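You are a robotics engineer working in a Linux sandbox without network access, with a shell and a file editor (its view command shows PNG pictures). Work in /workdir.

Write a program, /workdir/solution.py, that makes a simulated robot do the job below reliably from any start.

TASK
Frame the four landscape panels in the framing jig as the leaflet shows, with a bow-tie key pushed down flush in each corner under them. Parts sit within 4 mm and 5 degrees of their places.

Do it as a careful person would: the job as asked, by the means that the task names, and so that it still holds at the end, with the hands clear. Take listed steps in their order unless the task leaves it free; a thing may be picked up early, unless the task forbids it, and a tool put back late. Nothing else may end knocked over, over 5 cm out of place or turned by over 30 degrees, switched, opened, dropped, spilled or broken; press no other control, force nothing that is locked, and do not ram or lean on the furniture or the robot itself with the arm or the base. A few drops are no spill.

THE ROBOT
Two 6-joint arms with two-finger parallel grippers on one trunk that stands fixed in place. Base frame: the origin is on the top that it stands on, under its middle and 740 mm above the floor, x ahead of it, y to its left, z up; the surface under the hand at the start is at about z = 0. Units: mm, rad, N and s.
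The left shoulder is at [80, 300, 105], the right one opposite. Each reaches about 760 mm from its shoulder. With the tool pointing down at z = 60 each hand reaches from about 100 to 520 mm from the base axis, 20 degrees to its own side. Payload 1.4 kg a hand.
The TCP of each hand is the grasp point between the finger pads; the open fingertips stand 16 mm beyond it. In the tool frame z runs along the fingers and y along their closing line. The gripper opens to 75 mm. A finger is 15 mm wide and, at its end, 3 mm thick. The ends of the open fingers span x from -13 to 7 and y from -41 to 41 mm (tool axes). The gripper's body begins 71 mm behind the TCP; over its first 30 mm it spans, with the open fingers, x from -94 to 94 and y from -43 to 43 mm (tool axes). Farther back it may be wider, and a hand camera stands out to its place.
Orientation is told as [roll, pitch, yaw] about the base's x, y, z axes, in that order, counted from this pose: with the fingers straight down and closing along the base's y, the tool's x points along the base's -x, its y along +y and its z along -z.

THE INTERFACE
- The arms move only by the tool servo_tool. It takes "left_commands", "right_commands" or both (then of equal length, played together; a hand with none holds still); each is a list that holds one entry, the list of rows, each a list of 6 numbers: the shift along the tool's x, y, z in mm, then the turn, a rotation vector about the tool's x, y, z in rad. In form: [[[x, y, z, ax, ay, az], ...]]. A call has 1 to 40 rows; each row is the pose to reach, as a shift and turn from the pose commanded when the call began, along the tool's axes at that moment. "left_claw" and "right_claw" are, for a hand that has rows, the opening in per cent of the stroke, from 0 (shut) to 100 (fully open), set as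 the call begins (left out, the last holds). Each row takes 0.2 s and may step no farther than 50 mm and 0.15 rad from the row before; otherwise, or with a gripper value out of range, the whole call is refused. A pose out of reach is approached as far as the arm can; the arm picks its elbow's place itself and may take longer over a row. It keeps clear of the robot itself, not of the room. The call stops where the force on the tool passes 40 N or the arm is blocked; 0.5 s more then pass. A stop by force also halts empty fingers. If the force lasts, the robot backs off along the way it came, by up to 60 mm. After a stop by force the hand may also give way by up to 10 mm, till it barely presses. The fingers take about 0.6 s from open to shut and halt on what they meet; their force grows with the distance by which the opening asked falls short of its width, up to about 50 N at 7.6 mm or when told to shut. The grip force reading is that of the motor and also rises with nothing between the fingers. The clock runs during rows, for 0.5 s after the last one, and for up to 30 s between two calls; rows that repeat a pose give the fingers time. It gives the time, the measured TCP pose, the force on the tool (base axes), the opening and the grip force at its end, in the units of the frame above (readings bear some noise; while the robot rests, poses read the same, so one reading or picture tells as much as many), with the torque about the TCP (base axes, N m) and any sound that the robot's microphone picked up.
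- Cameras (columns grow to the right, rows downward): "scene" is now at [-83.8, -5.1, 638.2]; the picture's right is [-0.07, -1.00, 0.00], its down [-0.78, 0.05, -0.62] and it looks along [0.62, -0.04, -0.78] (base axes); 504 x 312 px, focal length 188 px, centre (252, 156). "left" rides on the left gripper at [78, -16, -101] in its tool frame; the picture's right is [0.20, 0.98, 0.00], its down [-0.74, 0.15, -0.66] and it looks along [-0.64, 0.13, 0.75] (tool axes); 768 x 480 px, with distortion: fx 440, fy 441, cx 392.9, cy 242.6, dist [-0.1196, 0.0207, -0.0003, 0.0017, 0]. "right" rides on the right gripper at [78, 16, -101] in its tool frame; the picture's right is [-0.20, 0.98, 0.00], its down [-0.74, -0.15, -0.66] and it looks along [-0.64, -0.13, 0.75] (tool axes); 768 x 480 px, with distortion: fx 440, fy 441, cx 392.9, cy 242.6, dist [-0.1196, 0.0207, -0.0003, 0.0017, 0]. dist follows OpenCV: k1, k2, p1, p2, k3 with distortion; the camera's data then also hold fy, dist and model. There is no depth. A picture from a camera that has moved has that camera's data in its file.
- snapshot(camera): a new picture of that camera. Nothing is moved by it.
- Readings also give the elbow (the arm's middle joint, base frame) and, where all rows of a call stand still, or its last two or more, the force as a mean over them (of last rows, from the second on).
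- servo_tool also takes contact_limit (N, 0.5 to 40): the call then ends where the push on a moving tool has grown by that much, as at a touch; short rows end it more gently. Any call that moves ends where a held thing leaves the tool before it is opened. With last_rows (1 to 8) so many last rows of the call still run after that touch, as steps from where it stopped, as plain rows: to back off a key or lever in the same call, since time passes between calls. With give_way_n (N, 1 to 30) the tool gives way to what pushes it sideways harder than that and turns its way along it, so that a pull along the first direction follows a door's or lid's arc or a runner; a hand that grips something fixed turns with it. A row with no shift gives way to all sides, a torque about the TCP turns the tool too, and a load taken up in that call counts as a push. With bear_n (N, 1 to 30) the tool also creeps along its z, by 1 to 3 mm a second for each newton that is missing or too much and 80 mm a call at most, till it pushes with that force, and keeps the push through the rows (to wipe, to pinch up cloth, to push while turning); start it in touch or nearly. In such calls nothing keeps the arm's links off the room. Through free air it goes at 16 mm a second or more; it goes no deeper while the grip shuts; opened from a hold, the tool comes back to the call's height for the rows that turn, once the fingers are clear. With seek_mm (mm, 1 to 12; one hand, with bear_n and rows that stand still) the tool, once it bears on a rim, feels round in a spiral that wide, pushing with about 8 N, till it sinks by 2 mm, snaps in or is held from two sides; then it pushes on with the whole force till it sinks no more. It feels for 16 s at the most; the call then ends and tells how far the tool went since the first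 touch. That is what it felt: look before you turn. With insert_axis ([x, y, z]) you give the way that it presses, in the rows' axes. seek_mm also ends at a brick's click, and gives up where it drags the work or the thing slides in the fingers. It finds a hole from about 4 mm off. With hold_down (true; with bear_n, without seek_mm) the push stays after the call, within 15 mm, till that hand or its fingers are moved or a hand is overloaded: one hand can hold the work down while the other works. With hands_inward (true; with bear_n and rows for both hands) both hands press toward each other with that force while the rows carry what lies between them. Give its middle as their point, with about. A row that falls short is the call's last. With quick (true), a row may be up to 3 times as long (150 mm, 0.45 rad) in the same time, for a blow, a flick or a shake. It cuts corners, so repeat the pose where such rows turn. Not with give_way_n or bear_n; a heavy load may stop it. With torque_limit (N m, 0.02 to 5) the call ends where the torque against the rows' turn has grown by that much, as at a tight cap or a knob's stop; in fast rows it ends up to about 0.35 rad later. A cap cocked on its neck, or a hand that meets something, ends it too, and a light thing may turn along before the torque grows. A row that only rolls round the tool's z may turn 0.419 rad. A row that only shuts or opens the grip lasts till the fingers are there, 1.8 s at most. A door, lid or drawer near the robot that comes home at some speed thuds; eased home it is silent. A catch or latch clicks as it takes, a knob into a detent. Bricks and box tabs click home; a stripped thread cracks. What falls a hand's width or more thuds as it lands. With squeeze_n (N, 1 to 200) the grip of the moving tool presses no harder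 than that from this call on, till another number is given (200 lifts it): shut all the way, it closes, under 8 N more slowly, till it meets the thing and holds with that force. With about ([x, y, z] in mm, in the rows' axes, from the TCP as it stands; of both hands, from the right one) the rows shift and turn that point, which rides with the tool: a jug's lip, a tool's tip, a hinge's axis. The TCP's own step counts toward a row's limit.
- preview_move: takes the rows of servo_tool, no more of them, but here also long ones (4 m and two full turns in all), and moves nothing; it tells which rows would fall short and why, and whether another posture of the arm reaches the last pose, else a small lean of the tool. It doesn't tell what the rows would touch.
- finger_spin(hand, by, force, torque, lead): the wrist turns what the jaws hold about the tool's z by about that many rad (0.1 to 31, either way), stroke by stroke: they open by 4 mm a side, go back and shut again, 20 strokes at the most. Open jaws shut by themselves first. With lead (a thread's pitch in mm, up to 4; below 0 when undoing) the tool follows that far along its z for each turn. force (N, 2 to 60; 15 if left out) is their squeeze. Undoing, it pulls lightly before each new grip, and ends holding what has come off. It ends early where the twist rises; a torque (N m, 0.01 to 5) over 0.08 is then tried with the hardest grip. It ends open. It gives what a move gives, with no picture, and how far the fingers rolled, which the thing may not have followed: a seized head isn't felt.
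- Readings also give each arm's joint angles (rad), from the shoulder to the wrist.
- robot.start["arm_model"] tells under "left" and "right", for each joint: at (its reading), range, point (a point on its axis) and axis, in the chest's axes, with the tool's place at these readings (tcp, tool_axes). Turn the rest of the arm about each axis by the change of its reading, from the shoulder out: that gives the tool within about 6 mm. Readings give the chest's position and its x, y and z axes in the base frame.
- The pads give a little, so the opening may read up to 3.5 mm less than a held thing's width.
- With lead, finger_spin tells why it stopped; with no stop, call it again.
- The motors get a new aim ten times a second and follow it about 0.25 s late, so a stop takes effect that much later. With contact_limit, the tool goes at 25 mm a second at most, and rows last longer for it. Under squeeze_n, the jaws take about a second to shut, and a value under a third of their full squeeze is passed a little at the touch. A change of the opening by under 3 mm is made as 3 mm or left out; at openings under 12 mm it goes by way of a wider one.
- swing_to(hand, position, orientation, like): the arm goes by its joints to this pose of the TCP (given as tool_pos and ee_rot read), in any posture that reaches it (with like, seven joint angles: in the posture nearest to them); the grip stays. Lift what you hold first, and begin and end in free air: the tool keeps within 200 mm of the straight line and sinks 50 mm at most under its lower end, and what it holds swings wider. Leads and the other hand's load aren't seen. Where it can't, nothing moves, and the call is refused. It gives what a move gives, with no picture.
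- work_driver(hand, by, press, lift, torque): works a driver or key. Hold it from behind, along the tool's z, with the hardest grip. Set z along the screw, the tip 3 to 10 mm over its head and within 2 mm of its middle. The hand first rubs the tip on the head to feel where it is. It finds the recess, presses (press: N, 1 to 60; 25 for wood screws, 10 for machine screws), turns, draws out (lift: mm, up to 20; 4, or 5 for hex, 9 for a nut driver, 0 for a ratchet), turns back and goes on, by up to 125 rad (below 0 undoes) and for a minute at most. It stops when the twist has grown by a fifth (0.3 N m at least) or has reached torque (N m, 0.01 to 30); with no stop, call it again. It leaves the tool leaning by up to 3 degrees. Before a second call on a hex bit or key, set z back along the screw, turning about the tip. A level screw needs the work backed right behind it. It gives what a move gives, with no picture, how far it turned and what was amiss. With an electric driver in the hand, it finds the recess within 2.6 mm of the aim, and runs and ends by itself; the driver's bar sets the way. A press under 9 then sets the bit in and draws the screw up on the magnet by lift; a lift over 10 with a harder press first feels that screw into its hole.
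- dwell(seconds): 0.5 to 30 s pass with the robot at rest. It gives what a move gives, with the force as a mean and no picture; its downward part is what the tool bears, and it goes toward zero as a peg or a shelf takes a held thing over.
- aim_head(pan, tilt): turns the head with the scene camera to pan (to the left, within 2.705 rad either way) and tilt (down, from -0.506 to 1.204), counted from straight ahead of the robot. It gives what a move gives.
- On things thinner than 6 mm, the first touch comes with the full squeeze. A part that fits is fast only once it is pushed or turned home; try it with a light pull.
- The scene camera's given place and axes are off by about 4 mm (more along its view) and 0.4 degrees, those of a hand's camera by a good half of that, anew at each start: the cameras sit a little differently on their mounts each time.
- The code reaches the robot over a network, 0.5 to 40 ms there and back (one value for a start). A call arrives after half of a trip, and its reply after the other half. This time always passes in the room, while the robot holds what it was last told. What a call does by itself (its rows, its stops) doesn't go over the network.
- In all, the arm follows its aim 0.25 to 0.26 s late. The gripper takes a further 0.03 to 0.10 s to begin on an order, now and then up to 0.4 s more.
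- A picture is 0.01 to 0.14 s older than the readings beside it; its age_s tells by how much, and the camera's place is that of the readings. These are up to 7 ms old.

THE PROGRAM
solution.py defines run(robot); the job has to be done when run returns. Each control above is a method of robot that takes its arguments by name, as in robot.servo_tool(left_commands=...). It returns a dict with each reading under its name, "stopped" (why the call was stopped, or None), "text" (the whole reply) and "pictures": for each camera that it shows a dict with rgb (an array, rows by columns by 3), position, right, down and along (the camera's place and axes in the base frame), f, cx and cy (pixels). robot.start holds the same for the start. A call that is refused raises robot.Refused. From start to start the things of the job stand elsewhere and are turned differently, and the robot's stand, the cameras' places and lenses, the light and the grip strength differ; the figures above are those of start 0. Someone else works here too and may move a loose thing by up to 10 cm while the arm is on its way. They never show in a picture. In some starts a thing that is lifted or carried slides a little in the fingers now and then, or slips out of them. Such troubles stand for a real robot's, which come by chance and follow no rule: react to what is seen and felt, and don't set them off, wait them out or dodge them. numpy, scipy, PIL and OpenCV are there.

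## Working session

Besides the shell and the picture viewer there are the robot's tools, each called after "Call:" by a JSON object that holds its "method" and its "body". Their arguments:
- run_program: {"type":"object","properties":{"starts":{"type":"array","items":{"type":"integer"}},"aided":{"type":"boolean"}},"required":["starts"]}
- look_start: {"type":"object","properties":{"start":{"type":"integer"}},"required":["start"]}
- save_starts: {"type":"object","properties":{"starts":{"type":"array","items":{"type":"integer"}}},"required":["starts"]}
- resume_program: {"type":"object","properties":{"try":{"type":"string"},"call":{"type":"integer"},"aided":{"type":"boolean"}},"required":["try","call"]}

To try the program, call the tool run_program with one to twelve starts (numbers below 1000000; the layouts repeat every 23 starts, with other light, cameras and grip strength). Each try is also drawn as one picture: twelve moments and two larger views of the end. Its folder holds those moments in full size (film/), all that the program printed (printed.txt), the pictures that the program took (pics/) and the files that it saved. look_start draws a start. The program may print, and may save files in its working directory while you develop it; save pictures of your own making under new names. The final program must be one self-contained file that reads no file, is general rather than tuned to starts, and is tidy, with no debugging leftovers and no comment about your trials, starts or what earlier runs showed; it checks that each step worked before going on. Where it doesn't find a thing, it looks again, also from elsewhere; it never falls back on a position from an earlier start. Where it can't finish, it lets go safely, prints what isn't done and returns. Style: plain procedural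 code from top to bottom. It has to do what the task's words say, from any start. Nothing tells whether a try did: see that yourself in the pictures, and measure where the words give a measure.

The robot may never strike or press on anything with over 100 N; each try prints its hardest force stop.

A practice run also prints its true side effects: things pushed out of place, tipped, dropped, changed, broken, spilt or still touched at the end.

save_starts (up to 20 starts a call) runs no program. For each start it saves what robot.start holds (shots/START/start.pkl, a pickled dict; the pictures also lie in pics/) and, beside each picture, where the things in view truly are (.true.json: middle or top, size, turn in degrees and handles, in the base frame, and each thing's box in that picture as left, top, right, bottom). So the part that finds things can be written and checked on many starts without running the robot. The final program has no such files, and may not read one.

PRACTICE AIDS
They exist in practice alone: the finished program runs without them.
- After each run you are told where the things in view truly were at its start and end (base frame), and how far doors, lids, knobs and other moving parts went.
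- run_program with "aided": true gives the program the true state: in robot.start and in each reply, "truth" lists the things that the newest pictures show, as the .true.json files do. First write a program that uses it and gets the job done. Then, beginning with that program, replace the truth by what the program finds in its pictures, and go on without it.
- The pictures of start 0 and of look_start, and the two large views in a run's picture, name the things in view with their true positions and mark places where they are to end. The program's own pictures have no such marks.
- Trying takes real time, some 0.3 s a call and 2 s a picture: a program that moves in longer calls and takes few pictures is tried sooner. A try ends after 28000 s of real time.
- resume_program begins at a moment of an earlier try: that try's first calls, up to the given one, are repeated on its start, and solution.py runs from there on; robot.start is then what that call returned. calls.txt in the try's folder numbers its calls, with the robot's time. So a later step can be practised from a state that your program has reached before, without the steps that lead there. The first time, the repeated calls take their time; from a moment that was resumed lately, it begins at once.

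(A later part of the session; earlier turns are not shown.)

```bash
cd /workdir && cat src/s6_find.py src/s7_hands.py
```

```text
# ---------------------------------------------------------------- finding the parts

COUNTS = dict(jig=1, yellow=1, blue=1, green=1, orange=1, long=2, short=2, board=2, key=4)
LEAST_MERIT = dict(jig=0.15, board=0.12, key=0.3)
LOOKOUTS = [('left', (310, -150)), ('left', (330, 60)), ('left', (330, 260)), ('left', (200, 270)), ('left', (180, 60)),
            ('right', (310, -150)), ('right', (170, 290)), ('right', (130, -90)), ('right', (200, -290)), ('right', (330, -420)),
            ('right', (330, -570)), ('right', (120, -540))]


def missing(kind):
    return COUNTS[kind] - sum(thing['kind'] == kind for thing in THINGS)


def search(view, kind, farthest):
    """Level poses anywhere in the work area at which the picture has the colours of this kind of part."""
    shape = SHAPES[kind]
    size = np.ptp(shape['corners'], axis=0).max()
    step = np.clip(size / 22, 4, 12)
    nodes = np.array([(x, y, 0.0) for x in np.arange(*WORK_AREA[:2], step) for y in np.arange(*WORK_AREA[2:], step)])
    nodes = nodes[np.linalg.norm(nodes - view['pose'][:3, 3], axis=1) < farthest]
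    if kind not in SUPPORTS:
        nodes[:, 2] = floor_at(nodes) if resting('board') else BOARD_TOP
    tiles = (nodes[:, 0] // 200 * 50 + nodes[:, 1] // 200).astype(int)
    period = np.pi if kind in SUPPORTS + ('key',) else 2 * np.pi
    spacing = period / np.ceil(period / min(0.8, 3 * step / size))
    probes, found = np.linspace(0, len(shape['inside']) - 1, 16).astype(int), []
    for yaw in np.arange(0, period - 1e-6, spacing):
        cells = cell_of(view, project(view, (apply(level(0, 0, 0, yaw), shape['inside'][probes]) + nodes[:, None]).astype(np.float32))[0])
        alike = np.stack([likeness(view, shape['colours'][tint])[cells[:, i]] for i, tint in enumerate(shape['inside_tint'][probes])], 1)
        seen = view['open'].ravel()[cells]
        likely = (alike * seen).sum(1) / (seen.sum(1) + 3) > 0.27
        for tile in np.unique(tiles[likely]):
            shifts = nodes[likely & (tiles == tile)]
            middle = shifts.mean(0)
            match, share = colour_match(view, shape, level(*middle, yaw), shifts - middle)
            merit = match * np.sqrt(np.minimum(share + 0.3, 1))
            found += [(merit[i], level(*shifts[i], yaw)) for i in np.argsort(-merit)[:40 if kind == 'key' else 2]]
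    tried = []
    for merit, frame in sorted(found, key=lambda entry: -entry[0]):
        if len(tried) < 9 and merit > 0.1 and not any(
                distance(frame, other) < max(size / 5, 20) and (kind == 'key' or abs(wrap(yaw_of(frame) - yaw_of(other))) < 0.6) for other in tried):
            tried.append(frame)
    return [scan(view, shape, frame, 1.5 * step, spacing) for frame in tried]


def leaning(kind, frame, rotation):
    """The part turned about its middle, with its lowest corner on the floor there."""
    corners = SHAPES[kind]['corners']
    middle = apply(frame, [0, 0, corners[:, 2].max() / 2])
    frame = moved(frame, twist=turn_of(frame[:3, :3] @ rotation @ frame[:3, :3].T), about=middle)
    corners = apply(frame, corners)
    return raised(frame, (floor_at(corners) - corners[:, 2]).min(initial=99, where=corners[:, 2] < corners[:, 2].min() + 1))


def key_poses(view, frame):
    """How a key that shows at this spot can lie: flat on any face, or leaning over the edge of a board."""
    eye, middle, corners = view['pose'][:3, 3], apply(frame, KEY_TOP / 2 * UP), SHAPES['key']['corners'] - KEY_TOP / 2 * UP

    def along_ray(height):
        return eye + (middle - eye) * (height - eye[2]) / (middle[2] - eye[2])
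    leans, trials = [np.zeros(3)], []
    for board in resting('board'):
        local = apply(inverse(board['pose']), along_ray(12.5))[:2]
        beyond = abs(local) - board['shape']['corners'].max(0)[:2]
        if -5 < beyond.max() < 15:
            outward = board['pose'][:3, beyond.argmax()] * np.sign(local[beyond.argmax()])
            leans += [np.cross(UP, outward) * angle for angle in (0.45, 0.72)]
    for lean, face, yaw in itertools.product(leans, np.pi / 2 * np.eye(3)[[2, 0, 1]], np.arange(12) * np.pi / 12):
        rotation = turn(lean) @ turn(UP * yaw) @ turn(face)
        for floor in [0] if lean.any() else [0, BOARD_TOP, PLATE_TOP]:
            centre = along_ray(floor - (corners @ rotation.T)[:, 2].min())
            under, near = (floor_at(centre + size * corners @ rotation.T).max() for size in (0.7, 0.4))
            if (not face[1] if lean.any() else under < floor + 1 and near > floor - 1):
                trials.append((int(lean.any()), pose(centre, rotation) @ pose(-KEY_TOP / 2 * UP)))
    return trials or [(0, frame)]


def examine(view, kind, frame, closely):
    """The part as it best fits the picture about this pose; seen closely, it may also lean or lie on its side."""
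    shape, trials = SHAPES[kind], [(0, frame)]
    if closely and kind == 'key':
        trials = key_poses(view, frame)
    elif closely and kind in RAIL_HALF:
        trials += [(1, leaning(kind, frame, turn(twist))) for twist in ([0.3, 0, 0], [-0.3, 0, 0], [0.15, 0, 0], [-0.15, 0, 0], [0, 0.07, 0], [0, -0.07, 0])]
    shifts, ranked, results = grid(4, 2), [], []
    for lean, trial in trials:
        match = colour_match(view, shape, trial, shifts)[0]
        ranked.append((match.max() - 0.03 * lean, lean, moved(trial, shifts[match.argmax()])))
    for _, lean, trial in sorted(ranked, key=lambda entry: -entry[0])[:10]:
        size = np.ptp(shape['corners'], axis=0)
        give = np.r_[4, 4, 0.5 + 2 * lean, [(0.003, 3 / size[1])[lean]] * 2, max(4 / size.max(), 0.04)]
        thing = dict(kind=kind, shape=shape, pose=trial)
        fit_alone(view, thing, give, reaches=(6, 4, 3, 3, 2, 2) if closely else (3, 2, 2, 1.5))
        match, share = (value[0] for value in colour_match(view, shape, thing['pose'], np.zeros((1, 3))))
        fit = 1.7 * thing['agreement'] ** 1.5 if kind == 'key' else 0.4 + thing['agreement']
        results.append((match * np.sqrt(min(share + 0.3, 1)) * fit * (1 - 0.1 * lean), share, thing['pose']))
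    return max(results, key=lambda entry: entry[0])


def upright(kind, frame):
    """A key is alike either way up; this is the pose with its top upward."""
    if kind == 'key' and frame[2, 2] < 0:
        return frame @ pose([0, 0, KEY_TOP], turn([np.pi, 0, 0]))
    return frame


def candidates(view, kinds, closely):
    """Kinds and poses worth examining. What looks like one kind of rail may be the other, or lie the other way round."""
    found = sorted(((kind,) + entry for kind in kinds for entry in search(view, kind, 480 if closely else 2000)), key=lambda entry: -entry[2])
    if kinds[0] not in RAIL_HALF:
        return found[:4 if closely and kinds[0] != 'key' else 7]
    seeds, chosen = [], []
    for kind, frame, match in found:
        if match > 0.35 and len(seeds) < 5 and all(distance(frame, seed) > 65 for seed in seeds):
            seeds.append(frame)
            variants = [(other,) + scan(view, SHAPES[other], frame @ level(along, 0, 0, flip), 24, 0.08)
                        for other, flip in itertools.product(kinds, (0, np.pi))
                        for along in {end * (RAIL_HALF[kind] - RAIL_HALF[other]) for end in (1, -1)}]
            chosen += sorted(variants, key=lambda entry: -entry[2])[:3]
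    return chosen


def adopt(view, kinds, closely):
    """Adds the parts of these kinds that the picture shows and that are not known yet."""
    found = [(kind,) + examine(view, kind, frame, closely) for kind, frame, _ in candidates(view, kinds, closely)]
    for kind, merit, share, frame in sorted(found, key=lambda entry: -entry[1]):
        body = apply(frame, SHAPES[kind]['inside'])
        overlap = max([(gap_to(placed_planes(other['shape'], other['pose']), body) < 2).mean() for other in resting()
                       if (other['kind'] == 'board') == (kind == 'board')] + [0])
        if merit < LEAST_MERIT.get(kind, 0.5) or overlap > 0.25 or share < (0.6 if closely else 0.2):
            continue
        if not missing(kind):
            weakest = min(resting(kind), key=lambda other: other['merit'])
            if kind != 'key' or weakest['placed'] or weakest['merit'] > merit - 0.05:
                continue
            forget(weakest)
        tilt = 0.0005 if kind in SUPPORTS else 0.15 if kind == 'key' and abs(frame[2, :3]).max() < 0.99 else 0.04
        spread, height = 7 if closely else 15, 0.05 if kind in SUPPORTS else 1.0 if kind == 'key' else 2.5
        thing = add_thing(kind, upright(kind, frame), [spread, spread, height, tilt, tilt, 0.1 if kind == 'key' else 0.04])
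        thing.update(merit=merit, seen=closely)
        if kind != 'board':
            cover(view, solids_of(thing), 1)


def take_stock(view, closely):
    """Adds whatever the picture shows of the parts that are not known."""
    view = dict(view)
    for thing in resting():
        if thing['kind'] != 'board':
            cover(view, solids_of(thing)[thing['kind'] == 'jig' and not missing('board'):], 1)
    for kinds in [('jig',)] + [(kind,) for kind in PANEL_ORDER] + [tuple(RAIL_HALF), ('board',), ('key',)]:
        doubtful = kinds[0] == 'key' and any(key['merit'] < 0.45 for key in resting('key'))
        if (doubtful or any(map(missing, kinds))) and (kinds[0] not in SUPPORTS if closely else kinds[0] != 'key'):
            adopt(view, kinds, closely)


def survey(robot, pan=-0.17, tilt=1.02):
    """Finds the larger parts with the head camera."""
    for hand in SIDE:
        if not ARMS[hand]['parked']:
            park(robot, hand)
    note_reading(robot.aim_head(pan=pan, tilt=tilt))
    take_stock(scene_view(robot.snapshot(camera='scene')['pictures']['scene']), False)


def review(view):
    """Forgets the parts that should show in this picture and do not, and finds those that are not known."""
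    for thing in resting():
        near = np.linalg.norm(middle_of(thing) - view['pose'][:3, 3]) < 400
        if thing['kind'] not in SUPPORTS and not thing['seen'] and not thing['placed'] and near and match_of(view, thing)[1] > 0.7:
            forget(thing)
    take_stock(view, True)


def inspect(robot, hand, point, farthest=340, aside=0.0):
    tool = vantage(hand, point, farthest, aside)
    if tool is not None:
        travel(robot, hand, tool, 75)
        review(look(robot, hand))


# ---------------------------------------------------------------- picking up and putting down

def held_pose(hand):
    return tool_of(hand) @ ARMS[hand]['held']['grip']


def tool_for(hand, frame):
    return frame @ inverse(ARMS[hand]['held']['grip'])


def hover_for(hand, tool):
    hover = hover_over(hand, tool, load_of(hand))
    if hover is None:
        raise Trouble('the %s hand cannot get over its aim' % hand)
    return hover


def approach(robot, plan):
    """Brings the open hand over the part and looks at it. Tells whether it lies as the plan supposed."""
    hand, part, grip = plan['hand'], plan['part'], plan['option']['grip']
    before = part['pose']
    tool, opening = before @ plan['alias'] @ inverse(grip), max(plan['opening'], 50)
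    hover = hover_for(hand, tool)
    behind = moved(hover, tool[:3, 2] * [0.8, 0.8, 0] * (tool[2, 3] - hover[2, 3]))
    travel(robot, hand, behind if reserve(hand, behind, opening) > min(reserve(hand, hover, opening), 0.15) else hover, opening)
    view = look(robot, hand, part)
    if not part['seen']:
        forget(part)
        review(view)
        STATE['lost_at'] = before[:3, 3]
        return False
    x, y, z = part['pose'][:3, 3]
    floor = min(floor_at(apply(part['pose'], part['shape']['corners'])), key=lambda height: abs(height - z))
    if part['kind'] == 'key' and tilt_of(part['pose']) < 0.15 and abs(z - floor) < 4:
        put(part, level(x, y, floor, yaw_of(part['pose'])), [2, 2, 0.1, 0.002, 0.002, 0.04])
    shift = change(before, part['pose'])
    return np.linalg.norm(shift[:3]) < 15 and np.linalg.norm(shift[3:]) < 0.2


def close_on(robot, hand, part, option, alias=np.eye(4)):
    """Shuts the fingers on a part that has just been seen between them."""
    arm, tips = ARMS[hand], np.array([0, 0, FINGER_TIP])
    opening, error = arm['width'], inverse(tool_of(hand)) @ part['pose'] @ alias @ inverse(option['grip'])
    set_fingers(robot, hand, 0)
    if not (5 if 'askew' in option else option['span'] - 5) < arm['width'] < option['span'] + 2:
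        set_fingers(robot, hand, opening)
        loosen(part, [4, 4, 1, 0.03, 0.03, 0.1])
        raise Trouble('the grip on the %s part missed' % part['kind'])
    part['grip'] = moved(option['grip'], (apply(error, tips) - tips) * [1, 0, 1], turn_of(error) * [0, 1, 0], tips)
    arm['held'], part['span'], part['placed'] = part, option['span'], False


def pick(robot, plan):
    hand, part, option = plan['hand'], plan['part'], plan['option']
    undo = plan['alias'] @ inverse(option['grip'])
    rise_by = apply(part['pose'], part['shape']['corners'])[:, 2].max() - tips_of(part['pose'] @ undo)[2] + 11
    slide(robot, hand, raised(part['pose'] @ undo, rise_by + 3), 15, plan['opening'])
    for _ in range(3):
        settle(robot, hand, raised(part['pose'] @ undo, rise_by), 1.2, 2)
        look(robot, hand, part)
        if not part['seen']:
            raise Trouble('the %s part cannot be seen from close by' % part['kind'])
        if distance(tool_of(hand), raised(part['pose'] @ undo, rise_by)) < 2.2:
            break
    slide(robot, hand, part['pose'] @ undo, 7)
    if part['kind'] == 'key':
        settle(robot, hand, part['pose'] @ undo, 0.7, 2)
    look(robot, hand, part)
    close_on(robot, hand, part, option, plan['alias'])
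    rise(robot, hand)
    check_hold(robot, hand)


def check_hold(robot, hand):
    if ARMS[hand]['width'] < 3:
        lose(hand)
    return look(robot, hand)


def release(robot, hand, spare=7):
    arm = ARMS[hand]
    part = arm['held']
    put(part, held_pose(hand), [1.5, 1.5, 1, 0.02, 0.02, 0.02])
    set_fingers(robot, hand, part['span'] + spare)
    arm['held'] = None
    return part


def set_down(robot, hand, goal, askew=np.eye(4)):
    """Leaves the held part on the table or a board."""
    travel(robot, hand, hover_for(hand, tool_for(hand, goal @ askew)))
    check_hold(robot, hand)
    settle(robot, hand, tool_for(hand, raised(goal @ askew, 10)), 2, 2)
    slide(robot, hand, tool_for(hand, raised(goal @ askew, -1.0)), 5)
    part = release(robot, hand, 9)
    put(part, goal, [4, 4, 1, 0.03, 0.03, 0.08])
    rise(robot, hand)
    review(look(robot, hand, part))


def line_up_over(robot, hand, aim, within):
    """Brings the held part to the pose that aim() gives, to within these distances along its x and y."""
    for _ in range(3):
        settle(robot, hand, tool_for(hand, aim()), min(within))
        check_hold(robot, hand)
        miss = abs(change(np.eye(4), inverse(aim()) @ held_pose(hand)))
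        if (miss[:2] < within).all() and miss[2] < 2.5 and miss[5] < 0.015:
            break


def put_aside(robot, hand):
    """Leaves the held part at a free place, or else where it came from."""
    part = ARMS[hand]['held']
    way = [(hand, dict(grip=part['grip'], span=part['span'], cost=0))]
    places = sorted(free_places(part), key=lambda frame: distance(frame, held_pose(hand)))
    set_down(robot, hand, next((frame for frame in places if ways_at(part, frame, False, way)), part['pose']))


def recover(robot):
    """After a mishap: both hands up and empty, with nothing dropped from a height."""
    for hand, arm in ARMS.items():
        for attempt in range(3):
            try:
                if arm['held'] is not None and attempt == 2:
                    slide(robot, hand, raised(tool_of(hand), PLATE_TOP - held_pose(hand)[2, 3]), 5)
                    release(robot, hand)
                rise(robot, hand)
                if arm['held'] is not None:
                    check_hold(robot, hand)
                    put_aside(robot, hand)
                break
            except (Trouble, robot.Refused) as trouble:
                print(trouble)
```

```bash
cd /workdir && cat src/s8_task.py; cat src/dbg.py
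```

```text
# ---------------------------------------------------------------- the three kinds of joint

def jostled():
    """Work on the frame may have shifted the rails between their blocks."""
    for rail in resting(*RAIL_HALF):
        loosen(rail, DRIFT * 0.8 * rail['placed'])


def seat_rail(robot, hand, place, option):
    """Lowers the rail between the blocks, sets it against its stops and centres it along them.

    A long rail comes down well inside the blocks. A short one comes down outside the long rails and is drawn in to their mitres."""
    kind = ARMS[hand]['held']['kind']

    def at(along, inward, height):
        return jig()['pose'] @ place @ pose([along, inward, height])

    def path(step, *stops):
        tools = [tool_of(hand)] + [tool_for(hand, at(*stop)) for stop in stops]
        return [tool for a, b in zip(tools, tools[1:]) for tool in straight(a, b, step)]
    start, top = (4, 22) if kind == 'long' else (-4, 44)
    for attempt in range(3):
        inward, swing = (4 if kind == 'long' else 1) + 2.5 * attempt, 2.5 * attempt
        line_up_over(robot, hand, lambda: at(0, start, top), (1.4, 1.7))
        glide(robot, hand, path(7, (0, start, 17)))
        ease(robot, hand, path(2.5, (0, inward, 15), (swing, inward, 11), (-swing, inward, 7), (0, inward, 1.5)), -1.5 * UP)
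        jostled()
        check_hold(robot, hand)
        height = offset_of(held_pose(hand), place)[2]
        if height < 5:
            break
        start -= 2.5 * (height > 15.5)
        slide(robot, hand, raised(tool_of(hand), max(top - height, 3)), 7)
    else:
        raise Trouble('the %s rail does not go down between the blocks' % kind)
    for _ in range(4):
        ease(robot, hand, path(1.5, (0, -1, 1.5)), -0.8 * at(0, 0, 0)[:3, 1])
        ease(robot, hand, path(1.5, (0, -1, -1.5)), -0.8 * at(0, 0, 0)[:3, 1])
        jostled()
        rail = release(robot, hand, 20)
        look(robot, hand, rail)
        miss = offset_of(rail['pose'], place)
        if not rail['seen'] or abs(miss[0]) < 0.5 and abs(miss[1]) + 100 * abs(miss[5]) < 1.0:
            break
        close_on(robot, hand, rail, option)
    if ARMS[hand]['held'] is not None:
        release(robot, hand, 20)
    return rail


def seat_of(place):
    """Where the two notches of a corner meet, going by the rails as they were last seen."""
    nominal, halves = jig()['pose'] @ place, []
    for rail in resting(*RAIL_HALF):
        inset = NOTCH_AT / 2 ** 0.5
        ends = apply(rail['pose'], [(end * (RAIL_HALF[rail['kind']] - inset), inset - 24, LEDGE_TOP - KEY_TOP) for end in (1, -1)])
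        halves += [end for end in ends if np.linalg.norm(end - nominal[:3, 3]) < 8]
    return pose(np.mean(halves, axis=0), nominal[:3, :3]) if len(halves) == 2 else nominal


def insert_key(robot, hand, place):
    """Dips one corner of the key into the long rail's notch, slides it into the notch's corner, rights it and lowers it."""
    key, side = ARMS[hand]['held'], side_of(place)

    def at(*entry):
        return seat_of(place) @ key_entry(side, *entry)

    def path(rows, start, end):
        return [tool_for(hand, at(*step)) for step in np.linspace(start, end, rows + 1)[1:]]

    def height():
        return (inverse(seat_of(place)) @ held_pose(hand))[2, 3]
    outward = seat_of(place)[:3, :3] @ unit([side, -1, 0])
    for inset in (3, 2, 4, 3):
        over, dipped = (-inset, KEY_TOP + 3, 1), (-inset, KEY_TOP - 2.5, 1)
        cornered, righted = (1, KEY_TOP - 2.5, 1), (0.5, KEY_TOP - 4.5, 0)
        line_up_over(robot, hand, lambda: at(*over), (1.3, 1.5))
        ease(robot, hand, path(4, over, dipped), -1.2 * UP)
        ease(robot, hand, path(4, dipped, cornered), 2 * outward - 1.2 * UP)
        ease(robot, hand, path(7, cornered, righted), outward - 3 * UP)
        jostled()
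        for force, swing in ((2, 0), (4, 2), (8, 3)):
            low = max(height() - 2.5, KEY_HOLD)
            stops = [seat_of(place) @ pose([0, swing * step, low]) for step in (1, 1, -1, -1, 0, 0)[-6 if swing else -2:]]
            ease(robot, hand, [tool_for(hand, stop) for stop in stops], -force * UP)
            check_hold(robot, hand)
            if height() < KEY_HOLD + 2.5:
                return release(robot, hand, 6)
            if height() > KEY_TOP - 3 and swing:
                break
        ray = key['grip'][:3, 3] - ARMS[hand]['mount'][:3, 3]
        key['grip'] = moved(key['grip'], ray * np.clip(KEY_TOP - height(), -2, 2) / (tool_of(hand)[2, :3] @ ray))
        slide(robot, hand, raised(tool_of(hand), 8), 4)
    raise Trouble('the key does not go into its notches')


def seat_key(robot, hand, place, option):
    """Puts the key in, then pushes on its top with the fingertips until they are level with the ledge."""
    key = insert_key(robot, hand, place)
    put(key, seat_of(place), [0.2, 0.2, 0.2, 0.005, 0.005, 0.005])

    def above():
        tips = apply(tool_of(hand), [(x, 0, FINGER_TIP - 0.7) for x in (-5.8, 6.1)])
        return np.average(tips, axis=0, weights=np.exp(tips[0, 2] - tips[:, 2])) - apply(seat_of(place), KEY_TOP * UP)
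    flush = moved(tool_of(hand), -above())
    slide(robot, hand, raised(flush, 11), 4)
    set_fingers(robot, hand, 13)
    for force in (0, 0, 0, 3, 8, 14, 20, 26):
        ease(robot, hand, [raised(flush, max(above()[2] - 4, 0))] * 2, -force * UP)
        if force:
            look(robot, hand)
            if above()[2] < 1.3:
                return key
    forget(key)
    STATE['lost_at'] = key['pose'][:3, 3]
    raise Trouble('the key does not go down flush')


def seat_panel(robot, hand, place, option):
    """Lowers the panel onto the pointed pegs, which centre it."""
    def at(height):
        return jig()['pose'] @ place @ pose([0, 0, height])
    for _ in range(3):
        line_up_over(robot, hand, lambda: at(20), (1.0, 1.0))
        ease(robot, hand, straight(tool_of(hand), tool_for(hand, at(-2.5)), 3))
        check_hold(robot, hand)
        if offset_of(held_pose(hand), place)[2] < 3:
            return release(robot, hand, 7)
        slide(robot, hand, raised(tool_of(hand), 12), 4)
    raise Trouble('the panel does not go down on its pegs')


# ---------------------------------------------------------------- the job

ORDER = ('long', 'short', 'key') + PANEL_ORDER


def find(robot, kind):
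    """Looks for a part where it was last, then with the head camera, then all over the table, each time from another side."""
    def found():
        return any(not part['placed'] for part in resting(kind))
    STATE['searches'] = STATE.get('searches', 0) + 1
    point, aside = STATE.pop('lost_at', None), (0.6, 0, -0.6)[STATE['searches'] % 3]
    for hand in [] if point is None else sorted(SIDE, key=lambda hand: np.linalg.norm(point - arm_base(hand))):
        if not found():
            inspect(robot, hand, point, 280, aside)
    if not found() and kind != 'key':
        survey(robot)
    for hand, spot in LOOKOUTS:
        if not found():
            inspect(robot, hand, spot, 340, aside)
    if not found():
        raise Trouble('no %s part can be found' % kind)


def advance(robot, kind):
    """Makes one move of a part of this kind: to its place, or to where it can be taken better."""
    if all(part['placed'] for part in resting(kind)):
        find(robot, kind)
    taken = [part['place'] for part in resting(kind) if part['placed']]
    places = [place for place in places_for(kind) if all(distance(place, other) > 20 for other in taken)]
    goals = [raised(jig()['pose'] @ place, KEY_RELEASE if kind == 'key' else 0) for place in places]
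    loose = [part for part in resting(kind) if not part['placed']]
    plan = plan_move(loose, goals)
    if plan is None:
        STATE['lost_at'], STATE['daring'] = loose[0]['pose'][:3, 3], STATE['daring'] + 1
        for part in loose:
            forget(part)
        raise Trouble('there is no way to move the %s part as it seems to lie' % kind)
    hand, undo = plan['hand'], inverse(plan['option']['grip'])
    STATE['aim'] = hand, plan['part']['pose'] @ plan['alias'] @ undo
    if not approach(robot, plan):
        return
    pick(robot, plan)
    askew = plan['option'].get('askew', np.eye(4))
    STATE.update(aim=(hand, plan['goal'] @ askew @ undo), daring=0)
    if not plan['final']:
        set_down(robot, hand, plan['goal'], askew)
        return
    place = min(places, key=lambda place: distance(jig()['pose'] @ place, plan['goal']))
    travel(robot, hand, hover_for(hand, tool_for(hand, plan['goal'])))
    check_hold(robot, hand)
    part = (seat_rail if kind in RAIL_HALF else seat_key if kind == 'key' else seat_panel)(robot, hand, place, plan['option'])
    part['placed'], part['place'] = True, place
    rise(robot, hand)
    set_fingers(robot, hand, 75)
    look(robot, hand, part)
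    if kind != 'key':
        confirm(robot, hand, part)


def sits_right(part):
    miss = offset_of(part['pose'], part['place'])
    reach = np.ptp(part['shape']['corners'], axis=0).max() / 2
    limit = 1.6 if part['kind'] in RAIL_HALF else 3
    return part['seen'] and abs(miss[:2]).max() < limit and abs(miss[5]) * reach < limit and abs(miss[2]) < 3 and tilt_of(part['pose']) < 0.06


def confirm(robot, hand, part):
    """A part that does not seem to sit right is looked at again from higher up, and counts as loose if it is so."""
    for aside in (0, 0.6):
        tool = vantage(hand, part['pose'][:3, 3], 280, aside)
        if sits_right(part) or tool is None:
            return
        loosen(part, [3, 3, 2, 0.03, 0.03, 0.03])
        part['placed'] = False
        travel(robot, hand, tool, 75)
        look(robot, hand, part)
        part['placed'] = sits_right(part)


def seated(kind):
    return sum(part['placed'] for part in resting(kind))


def bring(robot, kind):
    """Seats all parts of this kind, trying anew after whatever goes wrong."""
    for _ in range(8 + 6 * COUNTS[kind]):
        STATE['aim'] = None
        try:
            if seated(kind) < COUNTS[kind]:
                advance(robot, kind)
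        except (Trouble, robot.Refused) as trouble:
            print(trouble)
            STATE['failed'] += [STATE['aim']] if STATE['aim'] else []
            recover(robot)
    if seated(kind) < COUNTS[kind]:
        raise Trouble('the %s parts could not all be placed' % kind)


def prepare(robot):
    """Finds the cameras' places on the hands, then the parts, learning the arms' errors on the way."""
    for hand in SIDE:
        park(robot, hand)
        calibrate_mount(robot, hand)
    for pan, tilt in ((-0.17, 1.02), (0.0, 0.9), (-0.4, 1.0)):
        if missing('jig'):
            survey(robot, pan, tilt)
    if missing('jig'):
        raise Trouble('the jig cannot be found')
    for hand, spot in LOOKOUTS:
        try:
            inspect(robot, hand, spot)
        except (Trouble, robot.Refused) as trouble:
            print(trouble)
            recover(robot)
    STATE['surveyed'] = True


def run(robot):
    begin(robot)
    try:
        prepare(robot)
        for kind in ORDER:
            bring(robot, kind)
    except (Trouble, robot.Refused) as trouble:
        print(trouble)
        recover(robot)
    for hand in SIDE:
        try:
            park(robot, hand)
        except (Trouble, robot.Refused) as trouble:
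            print(trouble)
    undone = ['%d x %s' % (COUNTS[kind] - seated(kind), kind) for kind in ORDER if seated(kind) < COUNTS[kind]]
    print('Not placed: ' + ', '.join(undone) if undone else 'The frame is finished.')

# ================================================================ practice hooks
import pickle, time, copy, traceback
np.set_printoptions(precision=2, suppress=True, linewidth=220)
DBG = dict(n=0, t=0.0, truth=None, log=[], lines=[], t0=time.time())
KIND = {'framing': 'jig', 'long': 'long', 'short': 'short', 'bow-tie': 'key', 'moulding': 'board', 'picture': 'board',
        'green': 'green', 'yellow': 'yellow', 'orange': 'orange', 'blue': 'blue'}


def say(*a):
    DBG['lines'].append('%6.1f ' % DBG['t'] + ' '.join(str(x) for x in a))
    if DBG.get('live'):
        open('dbg.txt', 'a').write(DBG['lines'][-1] + '\n')


def six(d):
    return '[' + ' '.join('%.1f' % v for v in np.asarray(d) * [1, 1, 1, 57.3, 57.3, 57.3]) + ']'


def rel(a, b):
    d = inverse(a) @ b
    return six(np.r_[d[:3, 3], turn_of(d)])


def freeze():
    things = [{k: v for k, v in t.items() if k != 'shape'} for t in THINGS]
    arms = {h: {k: (v if k != 'held' else None if v is None else [t is v for t in THINGS].index(True)) for k, v in a.items()} for h, a in ARMS.items()}
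    return copy.deepcopy((things, arms, STATE))


def thaw(state):
    things, arms, st = copy.deepcopy(state)
    THINGS[:] = [dict(t, shape=SHAPES[t['kind']]) for t in things]
    for h, a in arms.items():
        ARMS[h] = dict(a, held=None if a['held'] is None else THINGS[a['held']])
    STATE.clear(); STATE.update(st)


def overlay(view, things, scale=1, colours=None):
    im = np.array(Image.fromarray(view['image'].clip(0, 255).astype(np.uint8)).resize((view['image'].shape[1] * scale, view['image'].shape[0] * scale), Image.BICUBIC))
    v = dict(view, open=np.ones_like(view['open']))
    v['open'][[0, -1]] = False; v['open'][:, [0, -1]] = False
    for i, t in enumerate(things):
        p, _ = edge_points(v if t.get('inhand') else view, apply(t['pose'], t['shape']['edges']), stack_planes([placed_planes(u['shape'], u['pose']) for u in things]), 0.8)
        u = ((project(view, p)[0] + .5) * scale).astype(int)
        im[u[:, 1].clip(0, im.shape[0] - 1), u[:, 0].clip(0, im.shape[1] - 1)] = (0, 255, 255) if t.get('inhand') else (255, 0, 255) if t.get('seen', True) else (255, 255, 0)
    return im


class Spy:
    def __init__(self, robot):
        self.robot, self.start, self.Refused = robot, robot.start, robot.Refused
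        self.calls = 0

    def __getattr__(self, name):
        def call(**kw):
            if name == 'snapshot':
                before = freeze()
            if time.time() - DBG['t0'] > globals().get('LIMIT', 2700):
                raise KeyError('out of real time')
            r = getattr(self.robot, name)(**kw)
            self.calls += 1
            DBG['t'] = r.get('t', DBG['t'])
            if name == 'snapshot':
                DBG['truth'] = r.get('truth')
                DBG['n'] = self.calls
                pic = r['pictures'][kw['camera']]
                DBG['log'].append(dict(n=self.calls, camera=kw['camera'], state=before, pic={k: v for k, v in pic.items() if k != 'rgb'}, truth=r.get('truth')))
            else:
                odd = [l for l in r['text'].splitlines() if not l.startswith(('t:', 'left_', 'right_', 'chest', 'head', 'truth', 'left joints', 'right joints'))]
                if odd:
                    say('TEXT', self.calls, ' / '.join(odd)[:400])
            DBG['reply'] = r if name != 'snapshot' else DBG.get('reply')
            return r
        return call


def wrap_fn(name, after):
    inner = globals()[name]

    def outer(*a, **k):
        r = inner(*a, **k)
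        after(r, *a, **k)
        return r
    globals()[name] = outer


def nearest_place(t):
    places = places_for(t['kind'])
    return min(((jig()['pose'] @ p if t['kind'] != 'key' else seat_of(p)) @ f for p in places for f in ([np.eye(4)] if t['kind'] != 'key' else [np.eye(4), level(0, 0, 0, np.pi)])), key=lambda p: distance(p, t['pose']) + abs(wrap(yaw_of(p) - yaw_of(t['pose']))))


def true_text(t):
    tr = DBG['truth'] or []
    for u in tr:
        if u['name'] == 'framing jig':
            DBG['jig'] = level(*u['centre'][:2], 0, np.radians(u['yaw']))
    same = [u for u in tr if KIND.get(u['name'].split()[0]) == t['kind']]
    if not same or 'jig' not in DBG:
        return ''
    u = min(same, key=lambda u: np.linalg.norm(np.array(u['centre']) - middle_of(t)))
    J = DBG['jig'] if abs(wrap(yaw_of(DBG['jig']) - yaw_of(jig()['pose']))) < 1 else DBG['jig'] @ level(0, 0, 0, np.pi)
    P = min((J @ p for p in places_for(t['kind'])), key=lambda p: np.linalg.norm(p[:3, 3] - u['centre']))
    d = apply(inverse(P), u['centre']) - [0, 0, u['size'][2] / 2]
    return ' TRUE[%.1f %.1f %.1f t%d y%.0f]' % (*d, u['tilt'], np.degrees(wrap(2 * (np.radians(u['yaw']) - yaw_of(P)))) / 2)


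def after_look(view, robot, hand, *wanted):
    arm = ARMS[hand]
    things = resting()
    txt = ' '.join('%s%.2f' % (t['kind'][:2], t['agreement']) for t in things if t.get('seen'))
    tool = tool_of(hand)
    loc = change(inverse(arm['local']) @ tool, tool)
    if arm['held'] is not None:
        t = dict(arm['held'], pose=held_pose(hand), inhand=True)
        things = things + [t]
        txt += ' | held %.2f' % t.get('agreement', -1)
        if distance(nearest_place(t), t['pose']) < 70:
            txt += ' off' + rel(nearest_place(t), t['pose'])
    for t in ([things[-1]] if arm['held'] is not None else wanted):
        if distance(nearest_place(t), t['pose']) < 30:
            txt += true_text(t)
    for t in wanted:
        if distance(nearest_place(t), t['pose']) < 12:
            txt += ' | off' + rel(nearest_place(t), t['pose'])
    say('look', DBG['n'], hand[0], 'loc' + six(loc), txt)
    Image.fromarray(overlay(view, things)[::-1, ::-1]).save('dbg_%03d.jpg' % DBG['n'], quality=90)


def after_survey(r, robot, *a):
    say('survey', DBG['n'], ' '.join('%s(%.0f,%.0f,%.0f)' % (t['kind'][:2], *t['pose'][:2, 3], np.degrees(yaw_of(t['pose']))) for t in THINGS))


def after_plan(p, *a):
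    if p:
        g = inverse(p['option']['grip'])
        say('PLAN', p['part']['kind'], p['part']['pose'][:2, 3].round(), p['hand'], 'final' if p['final'] else 'relay', p['goal'][:2, 3].round(), 'pitch %.0f' % np.degrees(np.arccos(-g[2, 2])), 'cost %.1f' % p['cost'], 'open', p['opening'])


def after_pick(r, robot, plan):
    say('picked', 'w', ARMS[plan['hand']]['width'], 'grip err', six(change(inverse(plan['option']['grip']), inverse(plan['part']['grip']))))


def after_ease(r, robot, hand, poses, force=None):
    t = ARMS[hand]['held']
    if t is not None:
        t = dict(t, pose=held_pose(hand))
        say('   ease', rel(nearest_place(t), t['pose']), 'aim', rel(nearest_place(t), poses[-1] @ t['grip']), 'F', np.array(DBG['reply'][hand + '_force']))
    else:
        say('   ease', six(change(poses[-1] @ pose([0, 0, 15]), tool_of(hand) @ pose([0, 0, 15]))), 'F', np.array(DBG['reply'][hand + '_force']))


def checkpoint(r, robot, kind):
    say('DONE', kind, seated(kind), 'call', robot.calls)
    pickle.dump(freeze(), open('state_%d.pkl' % robot.calls, 'wb'))


def say_print(*a, real=print):
    say('PRINT', *a)
    if a and str(a[0]).startswith(('sim', 'Not', 'The')):
        real(*a)


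wrap_fn('ease', after_ease)
wrap_fn('advance', checkpoint)
wrap_fn('look', after_look)
wrap_fn('survey', after_survey)
wrap_fn('plan_move', after_plan)
wrap_fn('pick', after_pick)
wrap_fn('calibrate_mount', lambda r, robot, hand: say('mount', hand, r, six(change(camera_mount(hand), ARMS[hand]['mount']))))
real_run = run


def run(robot):
    import faulthandler
    faulthandler.dump_traceback_later(globals().get('WATCHDOG', 2900), exit=True, file=open('hang.txt', 'w'))
    spy = Spy(robot)
    globals()['print'] = say_print
    DBG['live'] = True
    try:
        (globals().get('experiment') or real_run)(spy)
    except Exception:
        say(' | '.join(l.strip() for l in traceback.format_exc().splitlines() if not l.strip().startswith(('~','^','Trace')))[-420:].replace('File "solution.py", ',''))
        print('The run crashed', DBG['lines'][-1])
    for h, a in ARMS.items():
        say(h, 'errors', np.degrees(a['errors'][:6]), a['errors'][6:])
    DBG['live'] = False
    pickle.dump(dict(log=DBG['log'], final=freeze()), open('log.pkl', 'wb'))
    open('dbg.txt', 'w').write('\n'.join(DBG['lines']) + '\n')
    faulthandler.cancel_dump_traceback_later()
    print('sim %.0f s, real %.0f s, calls %d' % (DBG['t'], time.time() - DBG['t0'], spy.calls))
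```

```bash
cd /workdir && ls -d runs/* 2>/dev/null | tail -5; ls; cat dev/log.sh; grep -l "slipped out" */*/dbg.txt */*/*/dbg.txt 2>/dev/null | head -30
```

```text
runs/028_start9
runs/029_start1
runs/029_start2
runs/029_start3
runs/029_start4
build.sh
dev
pics
runs
shots
solution.py
src
start0
tab.py
#!/bin/bash
# usage: log.sh RUN [from_t] [to_t]
cat /workdir/runs/$1*/dbg.txt | awk -v a=${2:-0} -v b=${3:-99999} '$1>=a && $1<=b' | sed -E 's/loc\[[^]]*\] //; s/(ye|bl|gr|or|bo)[01]\.[0-9]+ ?//g; s/ (ji|lo|sh)[01]\.[0-9]+//g; s/ +/ /g' | cut -c1-${W:-170}
runs/025_start47/dbg.txt
runs/025_start50/dbg.txt
runs/028_start0/dbg.txt
runs/028_start10/dbg.txt
runs/028_start11/dbg.txt
```

```bash
cd /workdir && cat dev/ev.py; cat dev/d2.py; cat dev/t35.py; grep -rn "preview_move" dev/*.py exp* 2>/dev/null | head
```

```text
import sys,re,glob
for r in sys.argv[1:]:
  for f in sorted(glob.glob('/workdir/runs/%s*/dbg.txt'%r)):
    out=[];
    for l in open(f):
        p=l.split()
        if len(p)<2: continue
        if p[1]=='PLAN':
            m=re.match(r'\s*(\S+) PLAN (\w+) \[\s*(-?\d+)\.\s+(-?\d+)\.\] (\w+) (\w+) \[\s*(-?\d+)\.\s+(-?\d+)\.\] pitch (\d+) cost (\S+)',l)
            t,k,x,y,h,fin,gx,gy,pi,c=m.groups()
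            e='%d:%s(%s,%s)%s%s%s'%(float(t),k[:2],x,y,h[0].upper(),pi,'' if fin=='final' else '>relay')
        elif p[1]=='DONE': e='=%s#%s'%(p[3],p[5])
        elif p[1]=='STOP': e='STOP' if 'left the tool' not in l else ''
        elif p[1]=='PRINT':
            s=' '.join(p[2:])
            for a,b in [('no way to move','NOWAY'),('slipped','SLIP'),('between the blocks','NODOWN'),('into its notches','NOTCH'),('missed','MISS'),('crashed','CRASH'),('cannot be seen','UNSEEN'),('can be found','NOTFOUND'),('flush','FLUSH'),('pegs','PEGS'),('finished','FINISHED')]:
                if a in s: s=b
            e='!'+s[:70]
        else: continue
        if not e: continue
        if out and out[-1][0]==e: out[-1][1]+=1
        else: out.append([e,1])
    print(f.split('/')[3], ' '.join(e+('x%d'%n if n>1 else '') for e,n in out)[:int(__import__('os').environ.get('W',900))])
import json,sys,glob,os
exec(open('/tmp/core.py').read());exec(open('/workdir/src/dbg.py').read())
def true_things(tr):
    out=[]
    for t in tr:
        k=KIND.get(t['name'].split()[0])
        if k and 'leaflet' not in t['name'] and ('board' in t['name'] or k!='board'):
            T=level(*t['centre'],np.radians(t['yaw']))@pose([0,0,-t['size'][2]/2]);out.append(dict(kind=k,shape=SHAPES[k],pose=T,tilt=t.get('tilt',0)))
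    return out
def sheet(ims,out='/workdir/pics/m1.png',cols=3,scale=1.):
    h,w=ims[0].shape[:2];w=int(w*scale);h=int(h*scale)
    W=Image.new('RGB',(w*cols,h*((len(ims)+cols-1)//cols)))
    for i,im in enumerate(ims): W.paste(Image.fromarray(np.ascontiguousarray(im)).resize((w,h),Image.LANCZOS),((i%cols)*w,(i//cols)*h))
    W.save(out)
def rundir(run): return glob.glob(f'/workdir/runs/{run}*')[0]
def load(run):
    d=rundir(run);L=pickle.load(open(d+'/log.pkl','rb'));fs=sorted(f for f in glob.glob(d+'/pics/*.png') if not os.path.basename(f).startswith('000_'))
    fs.sort(key=lambda f:int(os.path.basename(f).split('_')[0]))
    fs=fs[len(fs)-len(L['log']):]
    for e,f in zip(L['log'],fs): e['file']=f
    return {e['n']:e for e in L['log']}
def pic_of(e): return dict(e['pic'],rgb=np.array(Image.open(e['file']).convert('RGB')))
class Fake:
    def __init__(s,e): s.e=e
    def snapshot(s,camera): return dict(pictures={camera:pic_of(s.e)})
exec(open('/workdir/dev/d2.py').read())
# offline plans on true poses
import time
def world(s):
    st=pickle.load(open(f'/workdir/shots/{s}/start.pkl','rb'))
    class R: start=st
    begin(R); d={}
    for c in ['scene','left','right']:
        for t in json.load(open(f'/workdir/shots/{s}/pics/000_{c}.true.json'))['things']: d[(t['name'],tuple(t['centre']))]=t
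    ts=true_things(list(d.values()))
    for t in ts:
        if t['kind']=='board' : t['pose']=t['pose']@level(0,0,0,0); t['pose'][2,3]=0
    for t in sorted(ts,key=lambda t:t['kind']!='board'):
        P=t['pose']; h=SHAPES[t['kind']]['corners'][:,2].max()/2; c=P[:3,3]+h*UP
        if t['kind']=='key' and (10<c[2]<15): t['tilt']=t['tilt'] or 40
        if 2<t['tilt']<80:
            b=min(resting('board'),key=lambda b:distance(b['pose'],P));l=apply(inverse(b['pose']),c)[:2];be=abs(l)-b['shape']['corners'].max(0)[:2]
            n=b['pose'][:3,be.argmax()]*np.sign(l[be.argmax()]);P=moved(P,twist=np.cross(UP,n)*np.radians(t['tilt']),about=c)
        elif 80<t['tilt']<100: P=moved(P,twist=P[:3,0]*np.pi/2,about=c)
        add_thing(t['kind'],P,np.ones(6)).update(tilt=t['tilt'],seen=True,merit=1)
if __name__=='__main__':
  for s in map(int,sys.argv[1:]):
    world(s);out=[];t0=time.time()
    for kind in ORDER:
        for k in range(12):
            loose=[p for p in resting(kind) if not p['placed']]
            if not loose: break
            taken=[p['place'] for p in resting(kind) if p['placed']]
            places=[p for p in places_for(kind) if all(distance(p,o)>20 for o in taken)]
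            goals=[raised(jig()['pose']@p,KEY_RELEASE if kind=='key' else 0) for p in places]
            plan=plan_move(loose,goals)
            if plan is None:
                STATE['daring']+=1
                if STATE['daring']>3:
                    out.append('NOWAY:'+str([(p['kind'],p['pose'][:2,3].round().tolist(),p['tilt']) for p in loose]));STATE['daring']=0
                    for p in loose: forget(p)
                continue
            p=plan['part'];tool=p['pose']@plan['alias']@inverse(plan['option']['grip'])
            if plan['cost']>2 or STATE['daring']: out.append('%s(%.0f,%.0f,t%d)%s%s c%.1f r%.2f%s'%(kind[:2],*p['pose'][:2,3],p['tilt'],plan['hand'][0].upper(),'' if plan['final'] else '>(%.0f,%.0f)'%tuple(plan['goal'][:2,3]),plan['cost'],reserve(plan['hand'],tool),' D%d'%STATE['daring'] if STATE['daring'] else ''))
            STATE['daring']=0;p['pose']=plan['goal'];p['tilt']=0
            if plan['final']:
                p['placed']=True;p['place']=min(places,key=lambda q:distance(jig()['pose']@q,plan['goal']));p['pose']=jig()['pose']@p['place']
    print(s,'%.0fs'%(time.time()-t0),' | '.join(out),flush=True)
dev/e30.py:17:    r = robot.preview_move(left_commands=[[[0,0,10,0,0,0],[0,0,20,0,0,0],[0,0,-30,0,0,0]]])
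dev/e31.py:42:                r = robot.robot.preview_move(**{hand + '_commands': [[np.r_[s[:3, 3], turn_of(s)].tolist() for s in rows]]})
dev/e32.py:48:                r = robot.robot.preview_move(**{hand + '_commands': [[np.r_[s[:3, 3], turn_of(s)].tolist() for s in rows]]})
```

```bash
cd /workdir && for r in 025_start47 025_start50 028_start0 028_start10 028_start11; do echo == $r; grep -n -B5 -A1 "slipped out" runs/$r/dbg.txt | sed -E 's/loc\[[^]]*\] //; s/(ye|bl|gr|or|bo)[01]\.[0-9]+ ?//g' | cut -c1-200; done; sed -n 40,60p dev/e32.py
```

```text
== 025_start47
38- 145.1 look 70 r ji0.74 sh0.88 lo0.94
39- 146.8 look 72 r ji0.66 sh0.84 lo0.95
40- 150.2 look 75 r ji0.73 sh0.89 | held 0.95
41- 150.2 picked w 9.5 grip err [-0.3 0.2 0.9 -0.2 -0.5 0.1]
42- 154.1 STOP stopped in row 12 (right hand): the held thing left the tool; the commanded pose is now the measured one
43: 154.1 PRINT the long part has slipped out of the hand
44- 156.5 look 78 r 
== 025_start50
81- 298.6 look 159 r sh0.89
82- 300.3 look 161 r sh0.96
83- 303.5 look 164 r ji0.88 | held 0.95
84- 303.5 picked w 9.4 grip err [-1.0 0.3 1.6 -1.0 -0.1 0.0]
85- 306.1 STOP stopped in row 7 (right hand): the held thing left the tool; the commanded pose is now the measured one
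86: 306.1 PRINT the short part has slipped out of the hand
87- 308.5 look 167 r lo0.97
== 028_start0
48- 162.1 look 88 l ji0.79 sh0.92 
49- 163.6 look 90 l ji0.81 sh0.90 
50- 166.7 look 93 l ji0.80 | held 0.94
51- 166.7 picked w 9.5 grip err [0.7 0.0 -0.9 -0.3 0.0 -0.0]
52- 169.0 TEXT 94 stopped in row 6 (left hand): the held thing left the tool; the commanded pose is now the measured one
53: 169.0 PRINT the short part has slipped out of the hand
54- 169.0 PLAN short [ 425. -551.] right final [ 170. -137.] pitch 17 cost 1.9 open 27.8
== 028_start10
13-  69.0 PLAN long [ 316. -316.] right final [ 239. -102.] pitch 9 cost 0.1 open 27.8
14-  72.7 look 27 r ji0.64 lo0.90 sh0.89
15-  76.7 look 30 r ji0.57 lo0.90 sh0.88
16-  78.4 look 32 r ji0.57 lo0.92 sh0.76
17-  81.2 TEXT 34 stopped in row 4 (right hand): the held thing left the tool; the commanded pose is now the measured one
18:  81.2 PRINT the long part has slipped out of the hand
19-  81.2 PLAN long [311. 116.] left final [ 239. -102.] pitch 17 cost 0.2 open 27.8
== 028_start11
285- 931.1 look 501 l ke0.82
286- 937.5 look 505 l ke0.82
287- 940.7 look 508 l | held 0.22
288- 940.7 picked w 7.9 grip err [1.6 0.7 9.9 0.3 -0.6 -0.0]
289- 943.4 TEXT 510 stopped in row 6 (left hand): the held thing left the tool; the commanded pose is now the measured one
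290: 943.4 PRINT the key part has slipped out of the hand
291- 951.6 look 512 l ji0.62 sh0.58 
            k = ok.index(False) - 1 if False in ok else len(steps)
            if k < 12:
                continue
            B = steps[k - 1]
            j0, j1 = joints_for(hand, arm['command']), joints_for(hand, A)
            poses = [forward(hand, j) for j in np.linspace(j0, j1, 5)[1:]] + [B]
            rows = [inverse(arm['command']) @ p for p in poses]
            try:
                r = robot.robot.preview_move(**{hand + '_commands': [[np.r_[s[:3, 3], turn_of(s)].tolist() for s in rows]]})
            except robot.Refused as e:
                say('refused', e); continue
            out.append((hand, A, B, r['text'], mode, width, ARMS['left' if hand == 'right' else 'right']['joints'])); n += 1
        park(robot, hand)
    pickle.dump(out, open('scan.pkl', 'wb'))
    say(len(out), {k: v for k, v in r.items()})
```

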